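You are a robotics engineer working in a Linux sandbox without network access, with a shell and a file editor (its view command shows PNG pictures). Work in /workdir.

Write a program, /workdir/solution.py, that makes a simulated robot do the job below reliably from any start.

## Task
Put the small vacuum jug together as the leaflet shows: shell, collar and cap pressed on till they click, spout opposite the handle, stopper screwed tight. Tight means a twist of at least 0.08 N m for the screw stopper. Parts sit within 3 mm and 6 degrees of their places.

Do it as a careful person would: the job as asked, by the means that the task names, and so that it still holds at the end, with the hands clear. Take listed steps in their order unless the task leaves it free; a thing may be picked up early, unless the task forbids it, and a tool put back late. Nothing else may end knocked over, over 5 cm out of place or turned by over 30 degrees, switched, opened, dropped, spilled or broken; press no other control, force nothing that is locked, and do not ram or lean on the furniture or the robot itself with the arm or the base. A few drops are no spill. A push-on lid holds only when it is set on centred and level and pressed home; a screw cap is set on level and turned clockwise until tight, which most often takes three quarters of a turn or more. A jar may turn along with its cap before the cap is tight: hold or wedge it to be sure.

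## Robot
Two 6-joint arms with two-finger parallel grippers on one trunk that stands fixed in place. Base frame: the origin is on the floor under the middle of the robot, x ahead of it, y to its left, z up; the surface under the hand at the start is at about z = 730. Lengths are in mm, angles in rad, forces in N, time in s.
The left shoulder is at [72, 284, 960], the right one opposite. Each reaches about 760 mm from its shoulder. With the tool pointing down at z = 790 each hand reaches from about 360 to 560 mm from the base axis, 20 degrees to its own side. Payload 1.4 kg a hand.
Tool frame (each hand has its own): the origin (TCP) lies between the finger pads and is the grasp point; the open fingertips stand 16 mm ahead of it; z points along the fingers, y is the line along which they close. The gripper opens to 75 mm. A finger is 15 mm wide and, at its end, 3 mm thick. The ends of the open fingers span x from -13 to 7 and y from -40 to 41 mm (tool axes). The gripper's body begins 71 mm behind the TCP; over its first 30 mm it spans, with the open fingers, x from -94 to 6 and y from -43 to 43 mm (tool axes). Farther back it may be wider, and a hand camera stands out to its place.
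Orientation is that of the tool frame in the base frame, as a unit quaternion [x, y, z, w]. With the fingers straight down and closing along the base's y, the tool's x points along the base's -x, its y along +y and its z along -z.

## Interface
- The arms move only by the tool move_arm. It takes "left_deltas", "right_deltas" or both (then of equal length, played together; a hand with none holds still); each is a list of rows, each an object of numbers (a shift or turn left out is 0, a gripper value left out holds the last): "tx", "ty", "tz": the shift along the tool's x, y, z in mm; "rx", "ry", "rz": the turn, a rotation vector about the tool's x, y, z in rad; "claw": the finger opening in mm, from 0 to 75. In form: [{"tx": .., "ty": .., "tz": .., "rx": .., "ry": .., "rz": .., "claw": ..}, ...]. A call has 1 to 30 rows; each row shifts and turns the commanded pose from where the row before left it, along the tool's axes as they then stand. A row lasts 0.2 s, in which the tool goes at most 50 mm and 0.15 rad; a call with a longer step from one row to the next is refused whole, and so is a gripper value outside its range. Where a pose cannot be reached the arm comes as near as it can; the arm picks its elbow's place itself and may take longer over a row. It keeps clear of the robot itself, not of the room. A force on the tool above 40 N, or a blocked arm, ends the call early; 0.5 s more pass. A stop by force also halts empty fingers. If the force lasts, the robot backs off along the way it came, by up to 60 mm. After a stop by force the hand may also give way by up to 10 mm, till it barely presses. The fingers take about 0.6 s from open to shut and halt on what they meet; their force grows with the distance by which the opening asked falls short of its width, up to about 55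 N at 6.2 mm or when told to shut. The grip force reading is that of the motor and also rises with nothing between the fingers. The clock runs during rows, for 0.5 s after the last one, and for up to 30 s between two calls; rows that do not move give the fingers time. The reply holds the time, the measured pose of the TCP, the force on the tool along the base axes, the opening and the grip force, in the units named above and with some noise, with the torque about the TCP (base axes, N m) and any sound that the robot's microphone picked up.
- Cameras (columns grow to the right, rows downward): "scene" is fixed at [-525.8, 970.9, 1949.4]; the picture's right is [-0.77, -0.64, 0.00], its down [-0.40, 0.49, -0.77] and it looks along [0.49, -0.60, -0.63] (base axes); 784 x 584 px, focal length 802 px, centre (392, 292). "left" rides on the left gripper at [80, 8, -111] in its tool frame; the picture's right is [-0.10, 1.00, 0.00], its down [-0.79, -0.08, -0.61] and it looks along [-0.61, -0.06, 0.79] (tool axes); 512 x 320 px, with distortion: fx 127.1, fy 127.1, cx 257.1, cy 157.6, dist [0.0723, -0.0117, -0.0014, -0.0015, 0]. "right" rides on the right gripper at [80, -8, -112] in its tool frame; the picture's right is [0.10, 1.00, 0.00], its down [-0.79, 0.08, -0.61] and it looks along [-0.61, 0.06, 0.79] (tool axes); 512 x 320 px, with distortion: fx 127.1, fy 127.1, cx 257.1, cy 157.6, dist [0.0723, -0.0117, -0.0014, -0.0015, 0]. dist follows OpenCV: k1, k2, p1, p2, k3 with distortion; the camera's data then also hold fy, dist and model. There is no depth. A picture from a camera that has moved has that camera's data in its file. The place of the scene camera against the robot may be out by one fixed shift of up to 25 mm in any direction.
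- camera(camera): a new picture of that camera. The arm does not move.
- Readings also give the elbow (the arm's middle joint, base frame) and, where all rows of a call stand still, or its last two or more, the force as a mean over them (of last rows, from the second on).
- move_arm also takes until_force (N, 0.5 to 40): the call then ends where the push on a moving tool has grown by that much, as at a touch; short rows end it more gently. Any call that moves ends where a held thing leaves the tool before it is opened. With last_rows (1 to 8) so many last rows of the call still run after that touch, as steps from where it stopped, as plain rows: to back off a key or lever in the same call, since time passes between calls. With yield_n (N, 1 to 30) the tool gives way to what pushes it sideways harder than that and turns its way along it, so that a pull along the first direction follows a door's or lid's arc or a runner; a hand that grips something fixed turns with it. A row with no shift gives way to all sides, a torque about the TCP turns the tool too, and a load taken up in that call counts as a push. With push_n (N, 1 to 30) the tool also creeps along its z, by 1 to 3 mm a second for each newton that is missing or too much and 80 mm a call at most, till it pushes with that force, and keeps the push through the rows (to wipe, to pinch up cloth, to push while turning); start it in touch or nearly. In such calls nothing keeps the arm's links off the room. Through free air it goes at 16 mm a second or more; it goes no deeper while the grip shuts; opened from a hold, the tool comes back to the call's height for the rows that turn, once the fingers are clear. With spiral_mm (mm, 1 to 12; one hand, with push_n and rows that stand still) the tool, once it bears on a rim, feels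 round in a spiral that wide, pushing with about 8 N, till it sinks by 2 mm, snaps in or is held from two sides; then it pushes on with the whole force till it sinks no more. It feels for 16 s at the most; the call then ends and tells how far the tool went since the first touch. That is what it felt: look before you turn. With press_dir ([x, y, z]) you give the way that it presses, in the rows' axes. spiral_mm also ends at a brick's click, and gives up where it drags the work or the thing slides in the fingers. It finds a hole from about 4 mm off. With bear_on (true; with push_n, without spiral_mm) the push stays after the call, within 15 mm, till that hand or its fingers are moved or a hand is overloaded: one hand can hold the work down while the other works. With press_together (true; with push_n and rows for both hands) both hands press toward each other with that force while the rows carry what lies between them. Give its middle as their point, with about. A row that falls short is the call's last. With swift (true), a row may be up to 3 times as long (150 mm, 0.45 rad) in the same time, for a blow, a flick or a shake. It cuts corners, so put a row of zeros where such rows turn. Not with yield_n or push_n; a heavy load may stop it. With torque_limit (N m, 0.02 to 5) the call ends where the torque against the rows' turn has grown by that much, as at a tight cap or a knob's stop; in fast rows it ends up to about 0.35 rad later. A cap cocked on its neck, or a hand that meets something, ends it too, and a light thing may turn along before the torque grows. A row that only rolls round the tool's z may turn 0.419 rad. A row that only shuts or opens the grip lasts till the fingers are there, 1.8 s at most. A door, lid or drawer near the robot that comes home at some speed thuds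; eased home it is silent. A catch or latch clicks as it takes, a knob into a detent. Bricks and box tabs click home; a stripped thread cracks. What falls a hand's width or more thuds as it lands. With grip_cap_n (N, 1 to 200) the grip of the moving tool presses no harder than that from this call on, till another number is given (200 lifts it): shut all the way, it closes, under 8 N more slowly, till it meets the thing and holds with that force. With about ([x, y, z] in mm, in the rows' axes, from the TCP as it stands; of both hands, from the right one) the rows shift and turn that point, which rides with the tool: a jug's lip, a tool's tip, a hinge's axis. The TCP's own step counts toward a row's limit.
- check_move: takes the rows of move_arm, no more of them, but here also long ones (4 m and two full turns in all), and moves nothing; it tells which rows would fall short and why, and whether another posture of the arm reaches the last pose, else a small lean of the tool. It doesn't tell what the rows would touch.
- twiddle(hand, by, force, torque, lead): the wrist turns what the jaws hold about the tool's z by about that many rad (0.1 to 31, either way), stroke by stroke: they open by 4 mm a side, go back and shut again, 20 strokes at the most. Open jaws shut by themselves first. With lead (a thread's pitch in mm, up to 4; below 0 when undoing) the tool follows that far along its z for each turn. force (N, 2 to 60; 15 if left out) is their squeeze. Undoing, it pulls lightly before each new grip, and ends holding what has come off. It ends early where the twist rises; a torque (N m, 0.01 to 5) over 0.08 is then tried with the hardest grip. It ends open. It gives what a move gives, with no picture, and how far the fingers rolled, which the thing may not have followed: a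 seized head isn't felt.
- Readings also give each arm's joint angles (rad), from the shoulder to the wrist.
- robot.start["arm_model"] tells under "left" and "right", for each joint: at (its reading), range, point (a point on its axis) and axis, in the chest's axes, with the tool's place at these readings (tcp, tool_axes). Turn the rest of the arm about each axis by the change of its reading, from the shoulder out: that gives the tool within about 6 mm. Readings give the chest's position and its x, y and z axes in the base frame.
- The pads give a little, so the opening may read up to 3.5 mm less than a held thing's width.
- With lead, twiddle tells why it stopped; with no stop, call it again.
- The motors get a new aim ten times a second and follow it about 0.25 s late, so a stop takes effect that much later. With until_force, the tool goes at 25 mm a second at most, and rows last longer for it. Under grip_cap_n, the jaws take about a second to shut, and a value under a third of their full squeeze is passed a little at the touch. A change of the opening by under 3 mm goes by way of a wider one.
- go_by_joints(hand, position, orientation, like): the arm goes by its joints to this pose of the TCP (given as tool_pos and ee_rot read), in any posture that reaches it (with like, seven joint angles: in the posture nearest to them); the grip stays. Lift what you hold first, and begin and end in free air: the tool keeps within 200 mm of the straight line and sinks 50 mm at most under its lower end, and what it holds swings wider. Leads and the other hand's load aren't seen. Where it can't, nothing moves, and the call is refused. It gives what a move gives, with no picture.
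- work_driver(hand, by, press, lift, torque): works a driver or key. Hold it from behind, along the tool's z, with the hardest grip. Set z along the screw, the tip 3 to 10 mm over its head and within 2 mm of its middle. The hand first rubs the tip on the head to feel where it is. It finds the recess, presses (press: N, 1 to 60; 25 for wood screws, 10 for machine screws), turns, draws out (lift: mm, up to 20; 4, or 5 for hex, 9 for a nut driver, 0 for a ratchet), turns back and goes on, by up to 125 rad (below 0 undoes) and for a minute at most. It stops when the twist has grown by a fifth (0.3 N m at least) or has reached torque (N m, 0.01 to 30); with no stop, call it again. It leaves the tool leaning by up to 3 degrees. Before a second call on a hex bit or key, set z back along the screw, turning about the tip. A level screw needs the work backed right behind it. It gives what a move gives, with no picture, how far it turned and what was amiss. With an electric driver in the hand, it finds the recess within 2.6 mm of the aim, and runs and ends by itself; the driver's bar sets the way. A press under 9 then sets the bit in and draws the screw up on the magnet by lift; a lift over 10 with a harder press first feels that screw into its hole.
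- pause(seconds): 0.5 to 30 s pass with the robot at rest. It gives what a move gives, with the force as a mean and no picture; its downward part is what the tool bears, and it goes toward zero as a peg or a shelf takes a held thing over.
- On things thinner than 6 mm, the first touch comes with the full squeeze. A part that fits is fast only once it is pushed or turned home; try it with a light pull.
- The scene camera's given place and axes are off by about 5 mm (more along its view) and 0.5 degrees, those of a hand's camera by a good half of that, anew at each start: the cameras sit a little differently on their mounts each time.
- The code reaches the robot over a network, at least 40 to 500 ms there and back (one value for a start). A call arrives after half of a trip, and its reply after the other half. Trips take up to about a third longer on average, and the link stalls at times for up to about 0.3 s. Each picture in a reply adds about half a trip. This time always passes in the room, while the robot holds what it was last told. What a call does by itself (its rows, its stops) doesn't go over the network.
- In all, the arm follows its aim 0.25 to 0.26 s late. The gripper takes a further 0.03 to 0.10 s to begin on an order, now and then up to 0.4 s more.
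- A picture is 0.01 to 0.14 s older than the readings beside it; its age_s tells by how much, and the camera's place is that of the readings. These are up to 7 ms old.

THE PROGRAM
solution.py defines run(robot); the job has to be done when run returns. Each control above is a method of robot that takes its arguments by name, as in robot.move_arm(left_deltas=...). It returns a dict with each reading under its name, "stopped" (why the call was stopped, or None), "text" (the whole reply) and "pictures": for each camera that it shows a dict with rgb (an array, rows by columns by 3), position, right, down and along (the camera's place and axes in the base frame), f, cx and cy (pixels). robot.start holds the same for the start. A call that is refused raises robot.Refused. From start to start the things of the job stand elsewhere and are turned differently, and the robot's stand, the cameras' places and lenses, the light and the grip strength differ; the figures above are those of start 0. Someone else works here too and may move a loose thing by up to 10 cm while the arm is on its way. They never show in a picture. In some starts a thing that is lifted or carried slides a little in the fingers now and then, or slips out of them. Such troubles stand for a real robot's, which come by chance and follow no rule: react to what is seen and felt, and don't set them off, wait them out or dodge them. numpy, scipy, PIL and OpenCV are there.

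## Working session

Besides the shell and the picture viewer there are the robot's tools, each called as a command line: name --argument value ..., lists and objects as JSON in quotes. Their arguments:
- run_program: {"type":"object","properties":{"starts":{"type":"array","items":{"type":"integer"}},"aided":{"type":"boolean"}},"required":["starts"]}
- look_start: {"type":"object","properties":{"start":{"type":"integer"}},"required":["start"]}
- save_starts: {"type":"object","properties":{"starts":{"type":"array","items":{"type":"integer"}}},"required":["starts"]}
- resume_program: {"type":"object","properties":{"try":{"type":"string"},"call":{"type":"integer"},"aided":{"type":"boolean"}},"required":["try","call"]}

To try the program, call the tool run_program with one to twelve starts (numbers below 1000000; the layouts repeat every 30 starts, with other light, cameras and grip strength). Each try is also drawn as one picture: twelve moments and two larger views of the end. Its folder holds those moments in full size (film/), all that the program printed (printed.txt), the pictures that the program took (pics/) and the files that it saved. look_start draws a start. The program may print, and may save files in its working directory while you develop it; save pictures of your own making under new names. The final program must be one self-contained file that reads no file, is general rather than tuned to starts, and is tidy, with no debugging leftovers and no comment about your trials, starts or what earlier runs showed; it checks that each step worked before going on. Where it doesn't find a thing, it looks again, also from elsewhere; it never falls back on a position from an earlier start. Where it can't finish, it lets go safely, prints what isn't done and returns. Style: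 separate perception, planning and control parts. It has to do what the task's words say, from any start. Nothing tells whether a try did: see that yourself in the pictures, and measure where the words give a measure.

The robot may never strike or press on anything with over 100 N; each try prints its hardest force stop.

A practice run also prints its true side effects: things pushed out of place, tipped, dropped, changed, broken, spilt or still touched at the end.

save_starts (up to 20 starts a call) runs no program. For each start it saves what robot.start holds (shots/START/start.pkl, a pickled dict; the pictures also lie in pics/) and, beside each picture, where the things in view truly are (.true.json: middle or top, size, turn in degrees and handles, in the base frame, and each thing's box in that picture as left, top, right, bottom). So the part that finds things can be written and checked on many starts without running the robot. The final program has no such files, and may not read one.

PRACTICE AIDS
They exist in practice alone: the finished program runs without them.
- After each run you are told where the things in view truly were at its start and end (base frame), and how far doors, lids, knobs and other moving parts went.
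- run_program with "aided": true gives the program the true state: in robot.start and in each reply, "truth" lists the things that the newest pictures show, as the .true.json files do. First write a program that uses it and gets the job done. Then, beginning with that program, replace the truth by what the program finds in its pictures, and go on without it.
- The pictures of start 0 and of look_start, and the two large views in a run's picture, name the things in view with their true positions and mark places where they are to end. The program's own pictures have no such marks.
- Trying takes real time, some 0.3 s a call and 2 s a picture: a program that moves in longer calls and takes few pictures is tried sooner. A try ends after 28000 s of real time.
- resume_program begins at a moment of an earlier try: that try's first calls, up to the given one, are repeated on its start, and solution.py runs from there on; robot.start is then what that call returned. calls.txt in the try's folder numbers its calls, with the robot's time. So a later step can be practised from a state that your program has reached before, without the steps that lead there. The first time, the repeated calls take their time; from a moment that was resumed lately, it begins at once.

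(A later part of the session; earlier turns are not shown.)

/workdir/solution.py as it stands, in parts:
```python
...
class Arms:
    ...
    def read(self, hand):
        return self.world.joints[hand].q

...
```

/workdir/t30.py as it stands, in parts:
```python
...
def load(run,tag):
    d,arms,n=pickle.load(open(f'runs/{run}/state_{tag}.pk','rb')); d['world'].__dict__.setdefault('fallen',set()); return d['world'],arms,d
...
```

View /workdir/v.png

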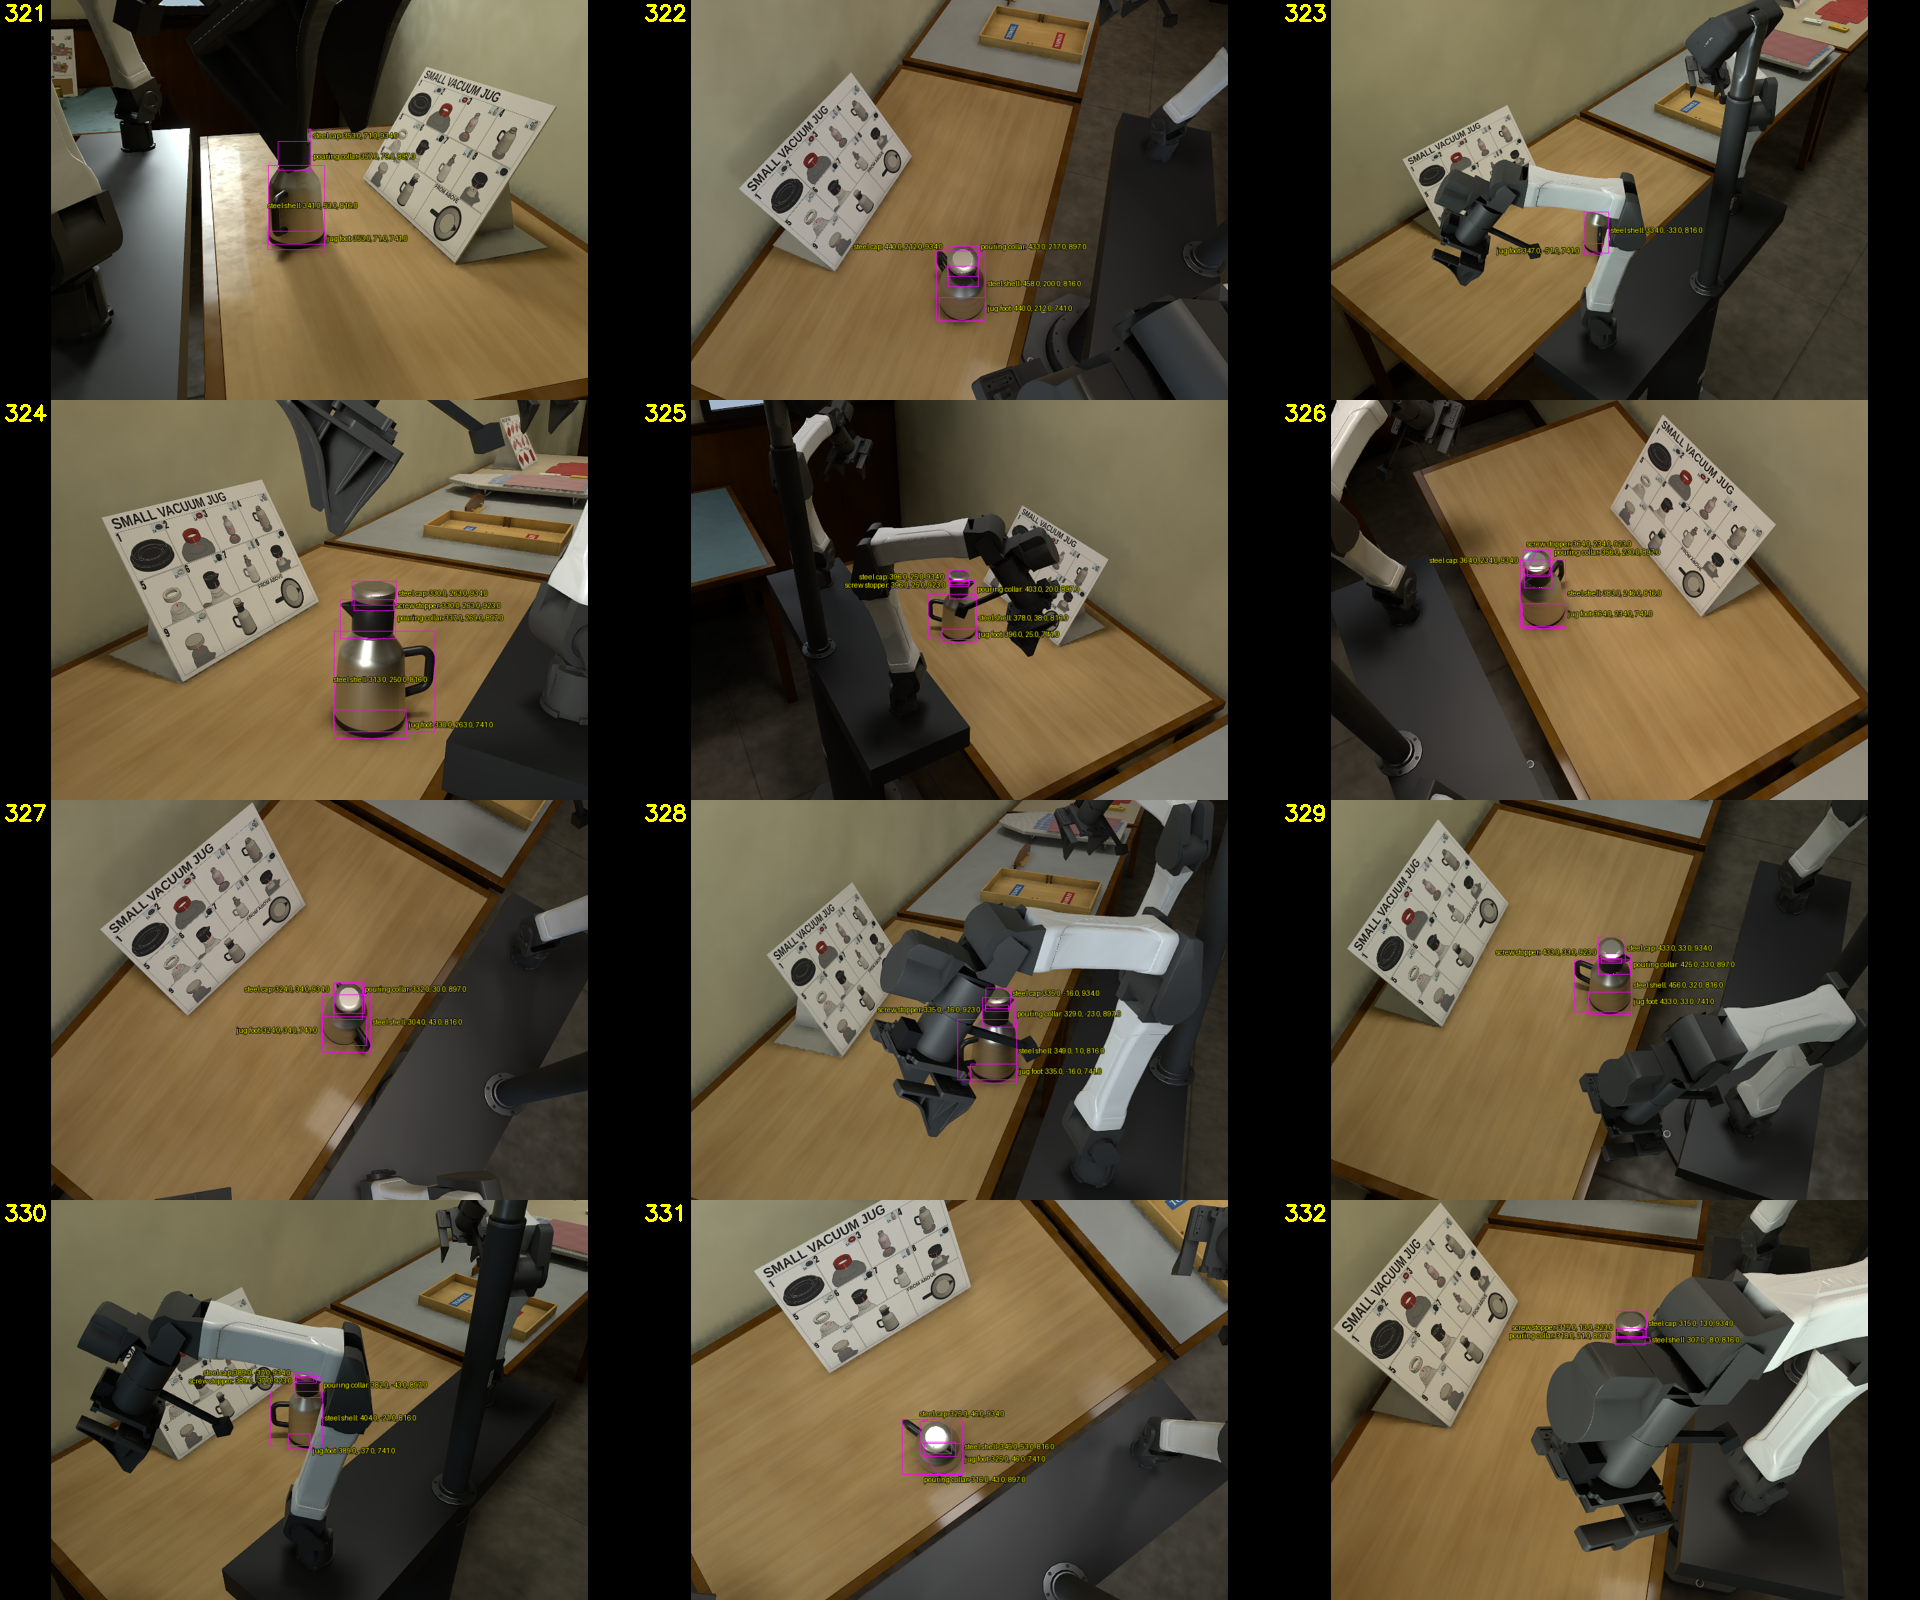

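run_program --starts '[335,337,338,339,340,341,342,348,349,363,364,366]'

```text
start 335: the program ran to its end; ended at 1353 s after 563 calls; force stops 0; side effects: none; picture: runs/055_start335/film.png
truly, at the start (base frame, mm): jug foot middle [398.0, 201.0, 741.0], turned -8.0 degrees; buffer ring middle [383.0, -175.0, 738.0], turned -43.0 degrees; silvered liner middle [498.0, 20.0, 805.0], turned -26.0 degrees; sealing ring middle [605.0, 74.0, 735.0], turned -145.0 degrees; tea infuser middle [481.0, -184.0, 770.0], turned 72.0 degrees; steel shell middle [542.0, 374.0, 804.0], turned 113.0 degrees; pouring collar middle [628.0, -246.0, 750.0], turned 138.0 degrees; screw stopper middle [532.0, -103.0, 743.0], turned 146.0 degrees; steel cap middle [480.0, -348.0, 737.0], turned -120.0 degrees
truly, at the end (base frame, mm): jug foot middle [399.0, 202.0, 741.0], turned -11.0 degrees; steel shell middle [398.0, 180.0, 816.0], turned 88.0 degrees; pouring collar middle [399.0, 211.0, 897.0], turned 88.0 degrees; screw stopper middle [399.0, 202.0, 923.0], turned -5.0 degrees; steel cap middle [399.0, 202.0, 934.0], turned -46.0 degrees
Trouble with the liner: the hand does not get to the liner
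The jug is put together.

start 337: the program ran to its end; ended at 1070 s after 459 calls; force stops 0; side effects: none; picture: runs/055_start337/film.png
truly, at the start (base frame, mm): jug foot middle [362.0, -22.0, 741.0], turned 96.0 degrees; buffer ring middle [246.0, -8.0, 738.0], turned 78.0 degrees; silvered liner middle [456.0, 181.0, 805.0], turned 158.0 degrees; sealing ring middle [485.0, -329.0, 735.0], turned -3.0 degrees; tea infuser middle [353.0, -212.0, 770.0], turned -140.0 degrees; steel shell middle [340.0, 468.0, 804.0], turned -112.0 degrees; pouring collar middle [501.0, -45.0, 750.0], turned -28.0 degrees; screw stopper middle [247.0, -286.0, 743.0], turned 66.0 degrees; steel cap middle [560.0, -206.0, 737.0], turned -158.0 degrees; leaflet middle [687.0, 64.0, 863.0], turned -94.0 degrees
truly, at the end (base frame, mm): jug foot middle [361.0, -22.0, 741.0], turned 94.0 degrees; steel shell middle [362.0, 0.0, 816.0], turned -92.0 degrees; pouring collar middle [361.0, -31.0, 897.0], turned -93.0 degrees; screw stopper middle [361.0, -22.0, 923.0], turned -129.0 degrees; steel cap middle [361.0, -22.0, 934.0], turned -130.0 degrees
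The jug is put together.

start 338: the program ran to its end; ended at 1384 s after 489 calls; force stops 0; side effects: none; picture: runs/055_start338/film.png
truly, at the start (base frame, mm): jug foot middle [535.0, 34.0, 741.0], turned 84.0 degrees; buffer ring middle [413.0, 95.0, 738.0], turned -67.0 degrees; silvered liner middle [492.0, 265.0, 805.0], turned -118.0 degrees; sealing ring middle [546.0, -188.0, 735.0], turned 124.0 degrees; tea infuser middle [488.0, -282.0, 770.0], turned 121.0 degrees; steel shell middle [459.0, 477.0, 804.0], turned 45.0 degrees; pouring collar middle [360.0, -79.0, 750.0], turned -42.0 degrees; screw stopper middle [444.0, -372.0, 743.0], turned 80.0 degrees; steel cap middle [388.0, -187.0, 737.0], turned 57.0 degrees
truly, at the end (base frame, mm): jug foot middle [476.0, -23.0, 741.0], turned 66.0 degrees; steel shell middle [457.0, -11.0, 816.0], turned -33.0 degrees; pouring collar middle [483.0, -28.0, 897.0], turned -34.0 degrees; screw stopper middle [476.0, -23.0, 923.0], turned -58.0 degrees; steel cap middle [476.0, -23.0, 934.0], turned 70.0 degrees
The jug is put together.

start 339: the program ran to its end; ended at 1162 s after 479 calls; force stops 0; side effects: none; picture: runs/055_start339/film.png
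truly, at the start (base frame, mm): jug foot middle [396.0, 89.0, 741.0], turned 170.0 degrees; buffer ring middle [472.0, 232.0, 738.0], turned -157.0 degrees; silvered liner middle [553.0, 338.0, 805.0], turned -29.0 degrees; sealing ring middle [469.0, -278.0, 735.0], turned -172.0 degrees; tea infuser middle [351.0, -282.0, 770.0], turned -1.0 degrees; steel shell middle [285.0, 386.0, 804.0], turned 33.0 degrees; pouring collar middle [529.0, -136.0, 750.0], turned 131.0 degrees; screw stopper middle [427.0, -88.0, 743.0], turned -68.0 degrees; steel cap middle [389.0, -367.0, 737.0], turned 113.0 degrees; leaflet middle [745.0, 22.0, 863.0], turned -89.0 degrees
truly, at the end (base frame, mm): jug foot middle [395.0, 91.0, 741.0], turned 166.0 degrees; steel shell middle [401.0, 112.0, 816.0], turned -108.0 degrees; pouring collar middle [392.0, 83.0, 897.0], turned -106.0 degrees; screw stopper middle [395.0, 91.0, 923.0], turned 126.0 degrees; steel cap middle [395.0, 91.0, 934.0], turned 172.0 degrees
Trouble with the collar: the collar does not lie in the fingers as it did
The jug is put together.

start 340: the program ran to its end; ended at 4331 s after 804 calls; force stops 0; side effects: none; picture: runs/055_start340/film.png
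truly, at the start (base frame, mm): jug foot middle [495.0, 120.0, 741.0], turned 109.0 degrees; buffer ring middle [355.0, 345.0, 738.0], turned -91.0 degrees; silvered liner middle [471.0, 354.0, 805.0], turned 9.0 degrees; sealing ring middle [409.0, -67.0, 735.0], turned 139.0 degrees; tea infuser middle [451.0, -307.0, 770.0], turned -119.0 degrees; steel shell middle [602.0, 345.0, 804.0], turned 101.0 degrees; pouring collar middle [567.0, -79.0, 750.0], turned -101.0 degrees; screw stopper middle [330.0, 46.0, 743.0], turned -127.0 degrees; steel cap middle [564.0, -229.0, 737.0], turned 70.0 degrees
truly, at the end (base frame, mm): jug foot middle [495.0, 120.0, 741.0], turned 109.0 degrees; buffer ring middle [494.0, 120.0, 750.0], turned -120.0 degrees; silvered liner middle [494.0, 120.0, 821.0], turned -27.0 degrees; sealing ring middle [409.0, -67.0, 735.0], turned 139.0 degrees; tea infuser middle [451.0, -307.0, 770.0], turned -119.0 degrees; steel shell middle [933.0, 477.0, 767.0], turned -166.0 degrees; pouring collar middle [567.0, -79.0, 750.0], turned -101.0 degrees; screw stopper middle [330.0, 46.0, 743.0], turned -127.0 degrees; steel cap middle [564.0, -229.0, 737.0], turned 70.0 degrees
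Trouble with the shell: stopped in row 14 (left hand): the held thing left the tool; the commanded pose is now the measured one
Trouble with the shell: cannot find the shell
Trouble with the shell: cannot find the shell
Trouble with the shell: cannot find the shell
Trouble with the shell: cannot find the shell
Trouble with the shell: cannot find the shell
Trouble with the shell: cannot find the shell
Trouble with the shell: cannot find the shell
Trouble with the shell: cannot find the shell
Trouble with the shell: cannot find the shell
Stopped: gave up on the shell
Not done: shell, seal, collar, infuser, stopper, cap

start 341: the program ran to its end; ended at 1118 s after 453 calls; force stops 0; side effects: none; picture: runs/055_start341/film.png
truly, at the start (base frame, mm): jug foot middle [485.0, 249.0, 741.0], turned -69.0 degrees; buffer ring middle [294.0, 302.0, 738.0], turned 71.0 degrees; silvered liner middle [307.0, 180.0, 805.0], turned -168.0 degrees; sealing ring middle [306.0, 390.0, 735.0], turned 50.0 degrees; tea infuser middle [477.0, -134.0, 770.0], turned -78.0 degrees; steel shell middle [358.0, 551.0, 804.0], turned 99.0 degrees; pouring collar middle [341.0, -149.0, 750.0], turned 90.0 degrees; screw stopper middle [535.0, 127.0, 743.0], turned -150.0 degrees; steel cap middle [259.0, 14.0, 737.0], turned 84.0 degrees
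truly, at the end (base frame, mm): jug foot middle [484.0, 249.0, 741.0], turned -70.0 degrees; steel shell middle [483.0, 227.0, 816.0], turned 87.0 degrees; pouring collar middle [484.0, 258.0, 897.0], turned 88.0 degrees; screw stopper middle [484.0, 249.0, 923.0], turned 41.0 degrees; steel cap middle [484.0, 249.0, 934.0], turned 156.0 degrees
The jug is put together.

start 342: the program ran to its end; ended at 1115 s after 471 calls; force stops 0; side effects: none; picture: runs/055_start342/film.png
truly, at the start (base frame, mm): jug foot middle [247.0, 241.0, 741.0], turned 89.0 degrees; buffer ring middle [493.0, 163.0, 738.0], turned 165.0 degrees; silvered liner middle [495.0, 285.0, 805.0], turned 176.0 degrees; sealing ring middle [314.0, 44.0, 735.0], turned -86.0 degrees; tea infuser middle [295.0, -300.0, 770.0], turned 24.0 degrees; steel shell middle [363.0, 402.0, 804.0], turned -73.0 degrees; pouring collar middle [319.0, -118.0, 750.0], turned 72.0 degrees; screw stopper middle [466.0, -34.0, 743.0], turned -144.0 degrees; steel cap middle [385.0, 129.0, 737.0], turned -98.0 degrees; leaflet middle [681.0, 128.0, 863.0], turned -85.0 degrees
truly, at the end (base frame, mm): jug foot middle [380.0, 246.0, 741.0], turned 33.0 degrees; steel shell middle [400.0, 257.0, 816.0], turned -152.0 degrees; pouring collar middle [372.0, 242.0, 897.0], turned -152.0 degrees; screw stopper middle [380.0, 246.0, 923.0], turned 65.0 degrees; steel cap middle [380.0, 246.0, 934.0], turned -83.0 degrees
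Trouble with the buffer: the foot is not where it should be
The jug is put together.

start 348: the program ran to its end; ended at 1467 s after 630 calls; force stops 0; side effects: none; picture: runs/055_start348/film.png
truly, at the start (base frame, mm): jug foot middle [521.0, 191.0, 741.0], turned 145.0 degrees; buffer ring middle [393.0, 152.0, 738.0], turned 111.0 degrees; silvered liner middle [530.0, -3.0, 805.0], turned -108.0 degrees; sealing ring middle [651.0, -61.0, 735.0], turned 128.0 degrees; tea infuser middle [506.0, -260.0, 770.0], turned -38.0 degrees; steel shell middle [462.0, 400.0, 804.0], turned 108.0 degrees; pouring collar middle [332.0, 7.0, 750.0], turned 97.0 degrees; screw stopper middle [610.0, -328.0, 743.0], turned 45.0 degrees; steel cap middle [463.0, -133.0, 737.0], turned 74.0 degrees
truly, at the end (base frame, mm): jug foot middle [521.0, 191.0, 741.0], turned 143.0 degrees; steel shell middle [530.0, 171.0, 816.0], turned 117.0 degrees; pouring collar middle [516.0, 199.0, 897.0], turned 118.0 degrees; screw stopper middle [521.0, 191.0, 923.0], turned -64.0 degrees; steel cap middle [521.0, 191.0, 934.0], turned 101.0 degrees
Trouble with the shell: the shell is not where it should be
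The jug is put together.

start 349: the program ran to its end; ended at 1320 s after 534 calls; force stops 0; side effects: none; picture: runs/055_start349/film.png
truly, at the start (base frame, mm): jug foot middle [443.0, 251.0, 741.0], turned 103.0 degrees; buffer ring middle [549.0, 113.0, 738.0], turned 154.0 degrees; silvered liner middle [308.0, 159.0, 805.0], turned -110.0 degrees; sealing ring middle [359.0, -164.0, 735.0], turned -82.0 degrees; tea infuser middle [625.0, -118.0, 770.0], turned 68.0 degrees; steel shell middle [584.0, 470.0, 804.0], turned -22.0 degrees; pouring collar middle [469.0, -5.0, 750.0], turned 172.0 degrees; screw stopper middle [366.0, -2.0, 743.0], turned 82.0 degrees; steel cap middle [463.0, -252.0, 737.0], turned -139.0 degrees
truly, at the end (base frame, mm): jug foot middle [441.0, 251.0, 741.0], turned 101.0 degrees; steel shell middle [453.0, 270.0, 816.0], turned -123.0 degrees; pouring collar middle [436.0, 244.0, 897.0], turned -124.0 degrees; screw stopper middle [441.0, 251.0, 923.0], turned -58.0 degrees; steel cap middle [441.0, 251.0, 934.0], turned -51.0 degrees
The jug is put together.

start 363: the program ran to its end; ended at 1333 s after 485 calls; force stops 0; side effects: none; picture: runs/055_start363/film.png
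truly, at the start (base frame, mm): jug foot middle [440.0, 105.0, 741.0], turned 59.0 degrees; buffer ring middle [304.0, 213.0, 738.0], turned -79.0 degrees; silvered liner middle [513.0, 251.0, 805.0], turned -35.0 degrees; sealing ring middle [421.0, -81.0, 735.0], turned 125.0 degrees; tea infuser middle [550.0, -41.0, 770.0], turned 144.0 degrees; steel shell middle [303.0, 406.0, 804.0], turned 157.0 degrees; pouring collar middle [291.0, 5.0, 750.0], turned -178.0 degrees; screw stopper middle [406.0, -209.0, 743.0], turned 5.0 degrees; steel cap middle [539.0, -350.0, 737.0], turned -178.0 degrees; leaflet middle [718.0, 99.0, 863.0], turned -91.0 degrees
truly, at the end (base frame, mm): jug foot middle [439.0, 104.0, 741.0], turned 55.0 degrees; steel shell middle [444.0, 83.0, 816.0], turned 103.0 degrees; pouring collar middle [436.0, 112.0, 897.0], turned 113.0 degrees; screw stopper middle [439.0, 104.0, 923.0], turned -144.0 degrees; steel cap middle [439.0, 104.0, 934.0], turned -127.0 degrees
Trouble with the stopper: the hand does not get to the stopper
The jug is put together.

start 364: the program ran to its end; ended at 1211 s after 341 calls; force stops 0; side effects: none; picture: runs/055_start364/film.png
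truly, at the start (base frame, mm): jug foot middle [365.0, 57.0, 741.0], turned 52.0 degrees; buffer ring middle [652.0, 46.0, 738.0], turned -172.0 degrees; silvered liner middle [519.0, 148.0, 805.0], turned 85.0 degrees; sealing ring middle [545.0, 30.0, 735.0], turned -19.0 degrees; tea infuser middle [550.0, -88.0, 770.0], turned 94.0 degrees; steel shell middle [386.0, 262.0, 804.0], turned 0.0 degrees; pouring collar middle [628.0, 147.0, 750.0], turned -75.0 degrees; screw stopper middle [348.0, -193.0, 743.0], turned -29.0 degrees; steel cap middle [323.0, -86.0, 737.0], turned -91.0 degrees
truly, at the end (base frame, mm): jug foot middle [365.0, 57.0, 741.0], turned 52.0 degrees; buffer ring middle [366.0, 57.0, 750.0], turned 142.0 degrees; silvered liner middle [604.0, 269.0, 770.0], turned 144.0 degrees; sealing ring middle [545.0, 30.0, 735.0], turned -19.0 degrees; tea infuser middle [550.0, -88.0, 770.0], turned 94.0 degrees; steel shell middle [386.0, 262.0, 804.0], turned 0.0 degrees; pouring collar middle [628.0, 147.0, 750.0], turned -75.0 degrees; screw stopper middle [348.0, -193.0, 743.0], turned -29.0 degrees; steel cap middle [323.0, -86.0, 737.0], turned -91.0 degrees
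Trouble with the buffer: the buffer is not where it should be
Trouble with the liner: the liner is not where it should be
Trouble with the liner: cannot find the liner
Trouble with the liner: no arm can take the fallen liner
Trouble with the liner: no arm can take the fallen liner
Trouble with the liner: no arm can take the fallen liner
Trouble with the liner: no arm can take the fallen liner
Trouble with the liner: no arm can take the fallen liner
Trouble with the liner: no arm can take the fallen liner
Trouble with the liner: no arm can take the fallen liner
Trouble with the liner: no arm can take the fallen liner
Stopped: gave up on the liner
Not done: liner, shell, seal, collar, infuser, stopper, cap

start 366: the program ran to its end; ended at 1195 s after 493 calls; force stops 0; side effects: none; picture: runs/055_start366/film.png
truly, at the start (base frame, mm): jug foot middle [609.0, -18.0, 741.0], turned 102.0 degrees; buffer ring middle [635.0, 248.0, 738.0], turned -25.0 degrees; silvered liner middle [516.0, 263.0, 805.0], turned 19.0 degrees; sealing ring middle [367.0, -83.0, 735.0], turned 72.0 degrees; tea infuser middle [460.0, -336.0, 770.0], turned -90.0 degrees; steel shell middle [482.0, 413.0, 804.0], turned 175.0 degrees; pouring collar middle [387.0, 181.0, 750.0], turned -158.0 degrees; screw stopper middle [740.0, -96.0, 743.0], turned 158.0 degrees; steel cap middle [460.0, -245.0, 737.0], turned -5.0 degrees
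truly, at the end (base frame, mm): jug foot middle [393.0, 37.0, 741.0], turned 100.0 degrees; steel shell middle [411.0, 24.0, 816.0], turned 144.0 degrees; pouring collar middle [386.0, 42.0, 897.0], turned 144.0 degrees; screw stopper middle [393.0, 37.0, 923.0], turned 2.0 degrees; steel cap middle [393.0, 37.0, 934.0], turned 30.0 degrees
Trouble with the shell: the shell is not where it should be
The jug is put together.
```

```bash
cd /workdir; python - <<'E'
import json,glob,numpy as np
for f in sorted(glob.glob('/workdir/runs/055_start364/pics/*.json')):
    n=f.split('/')[-1][:-5]
    if int(n[:3])<135:
        d=json.load(open(f)); print(n,np.round(d['position']).astype(int).tolist() if 'scene' not in n else '',end=' | ')
E
echo; ls runs/055_start363/pics/*.png | xargs -n1 basename | sed 's/.png//' | tr '\n' ' '
python - <<'E'
import glob,os,subprocess
fs=[f.split('/')[-1][:-4] for f in sorted(glob.glob('/workdir/runs/055_start364/pics/*.png'))]
fs=[f for f in fs if 23<int(f[:3])][:30]
import cv2,numpy as np
ims=[]
for n in fs:
    im=cv2.resize(cv2.imread(f'/workdir/runs/055_start364/pics/{n}.png'),(400,270)); im=(255*(im/255.)**0.7).astype(np.uint8); cv2.putText(im,n,(4,16),0,.6,(0,255,255),1); ims.append(im)
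cv2.imwrite('/workdir/v.png',np.vstack([np.hstack(ims[i:i+5]) for i in range(0,30,5)]))
E
```

```text
000_left [224, 142, 1113] | 000_right [240, -97, 1060] | 000_scene  | 005_scene  | 008_left [223, 370, 1040] | 011_left [358, 286, 1069] | 014_left [153, 100, 1028] | 018_right [223, -369, 1041] | 021_right [358, -286, 1071] | 024_right [152, -98, 1030] | 025_scene  | 032_left [505, 74, 787] | 038_left [506, 73, 789] | 039_scene  | 043_left [514, 66, 798] | 047_left [509, 66, 765] | 056_left [514, 63, 792] | 062_right [249, -103, 851] | 063_left [272, 182, 808] | 068_right [248, -103, 850] | 069_left [279, 176, 788] | 076_right [248, -104, 850] | 077_left [276, 181, 773] | 082_left [278, 179, 808] | 083_right [248, -104, 850] | 084_scene  | 089_left [420, 196, 1011] | 095_scene  | 096_left [419, 195, 1011] | 097_right [247, -104, 849] | 098_right [247, -104, 849] | 099_left [419, 195, 1011] | 100_scene  | 104_scene  | 106_left [222, 363, 1043] | 108_left [364, 290, 1074] | 111_left [161, 114, 1030] | 114_right [213, -365, 1042] | 117_right [357, -286, 1074] | 119_right [154, -108, 1031] | 123_left [263, 334, 1015] | 127_right [258, -210, 1014] | 130_left [504, 102, 986] | 133_left [340, 198, 1003] | 
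000_left 000_right 000_scene 005_scene 008_left 011_left 014_left 018_right 021_right 024_right 025_scene 030_left 034_left 039_left 043_right 045_left 049_right 050_left 059_right 060_left 065_left 066_right 067_scene 070_left 074_left 080_left 084_right 085_left 089_right 090_left 097_right 098_left 103_left 104_right 105_scene 108_left 112_left 116_left 123_right 124_left 133_right 134_left 144_right 145_left 162_left 163_right 164_scene 168_left 172_left 181_left 185_right 186_left 190_right 191_left 199_right 200_left 204_left 205_right 206_scene 210_left 213_left 218_left 221_right 222_left 226_right 227_left 239_left 240_right 243_left 246_left 249_left 259_left 260_scene 263_left 266_left 272_left 276_right 277_left 282_right 283_left 293_right 294_left 298_left 299_right 300_scene 304_left 307_left 319_scene 320_left 321_right 322_left 323_scene 328_right 331_right 336_right 341_left 342_right 345_left 346_right 359_right 360_left 366_left 367_right 372_left 373_right 398_left 399_right 424_left 425_right 448_left 449_right 491_left 492_right 493_scene 496_right 499_right 503_right 508_left 509_right 512_left 513_right 529_right 530_left 
```

View /workdir/v.png

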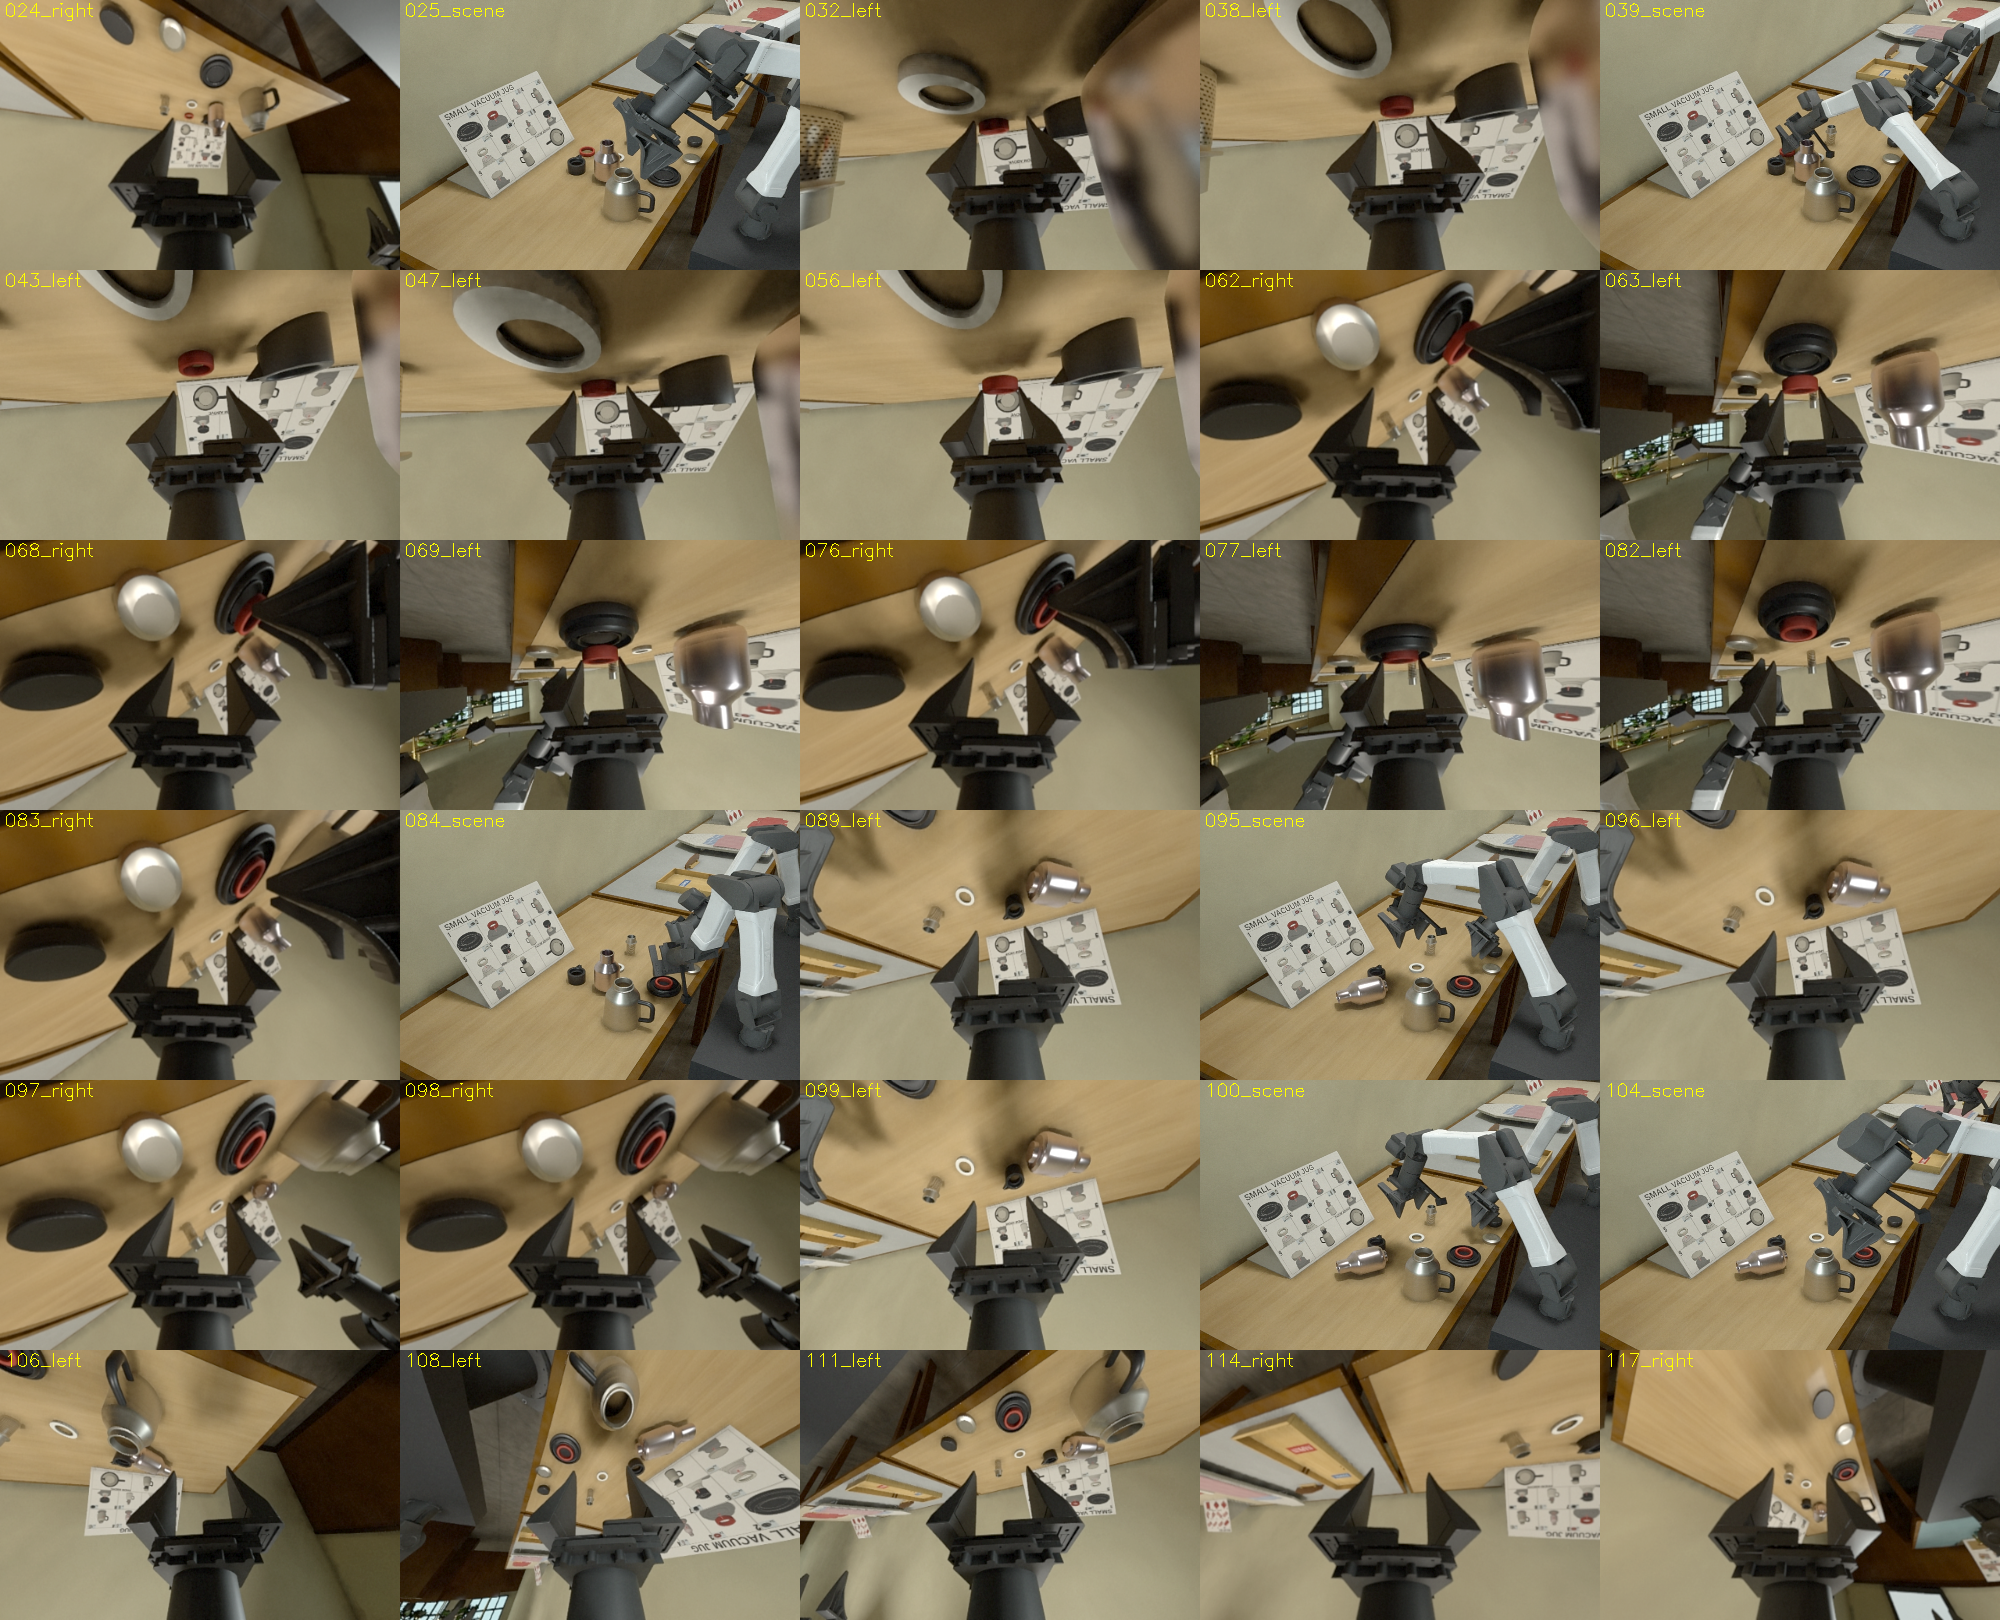

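save_starts --starts '[363,364]'

```text
shots/363: start.pkl, pics/000_scene.true.json, pics/000_right.true.json, pics/000_left.true.json
shots/364: start.pkl, pics/000_scene.true.json, pics/000_right.true.json, pics/000_left.true.json
```

```bash
cd /workdir; ls -la solution.py solution_053.py; cmp solution.py solution_053.py && echo same; python -c "import ast;ast.parse(open('solution.py').read());print('ok')"; wc -l solution.py; grep -nE "open\(|pickle|imwrite|truth|\.save\(" solution.py | head
```

```text
-rw-r--r-- 1 agent agent 133558 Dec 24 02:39 solution.py
-rw-r--r-- 1 agent agent 133558 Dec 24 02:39 solution_053.py
same
ok
2670 solution.py
```

```bash
cd /workdir; d=$(ls -d */*363* 2>/dev/null | tail -5); echo "$d"; for x in $d; do if [ -f $x/printed.txt ]; then echo == $x; cut -c1-220 $x/printed.txt | tail -40; ls $x; ls $x/pics | sed -n '230,275p' | tr '\n' ' '; fi; done
```

```text
runs/055_start363
shots/363
== runs/055_start363
Trouble with the stopper: the hand does not get to the stopper
The jug is put together.
calls.txt
film
film.png
pics
printed.txt
solution.py
496_right.png 499_right.json 499_right.png 503_right.json 503_right.png 508_left.json 508_left.png 509_right.json 509_right.png 512_left.json 512_left.png 513_right.json 513_right.png 529_right.json 529_right.png 530_left.json 530_left.png 
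```

```bash
cd /workdir; grep -nE "spout|handle" solution.py | cut -c1-170 | head -70
```

```text
131:    """A solid of revolution about z, standing on z = 0, perhaps with a lug (handle or spout) toward +x.
135:    A lug is a bent tube through points (x, z, radius); a spout also has the corners of its beak.
193:        """The same for the handle or the spout, where it stands out from the body."""
923:                check_handle(world, outline)
927:def check_handle(world, outline):
928:    """The handle's outline may cling to the wrong edge: turns the shell if its handle clearly shows a little aside."""
955:    """For each turn of a part about its axis, how well the picture bears out its handle or spout."""
1615:def handle_costs(world, seat):
1616:    """What each yaw of the shell's handle adds to the grips of the parts that wait round the jug."""
1619:    handles = [placed(pose, SHAPES["shell"].lug_balls) for pose in poses]
1624:            options.append([costs[h, p, k] + (max(0, 22 - ball_gap(gripper, handle)) / 6) ** 2 for handle in handles])
1630:    """What each yaw of a part on its seat costs: the shell's handle settles where the spout must point."""
1638:    return np.roll(collar, len(TURNS) // 2) + handle_costs(world, seat)
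1728:        elif gap > 2 and not (inverted and len(shape.tube) and turned.R[2, 0] < 0.85):  # a spout has to come on top
2130:        It comes each time from another side; on the jug, from where the spout stands out sideways.
2147:        """Looks at a part from near by till its handle or spout is found."""
2384:    def spout_error(self):
2387:    def aim_spout(self, hand):
2388:        """Turns the held collar, which lies loose on the neck, till its spout is opposite the handle."""
2390:            if self.spout_error() > 1.2 * DEG and not self.clicked:
2569:            self.aim_spout(move.hand)
2658:        askew = "collar" in self.done and self.spout_error() > 6 * DEG
2659:        return [name for name in STEPS if name not in self.done] + ["spout opposite the handle"] * int(askew)
```

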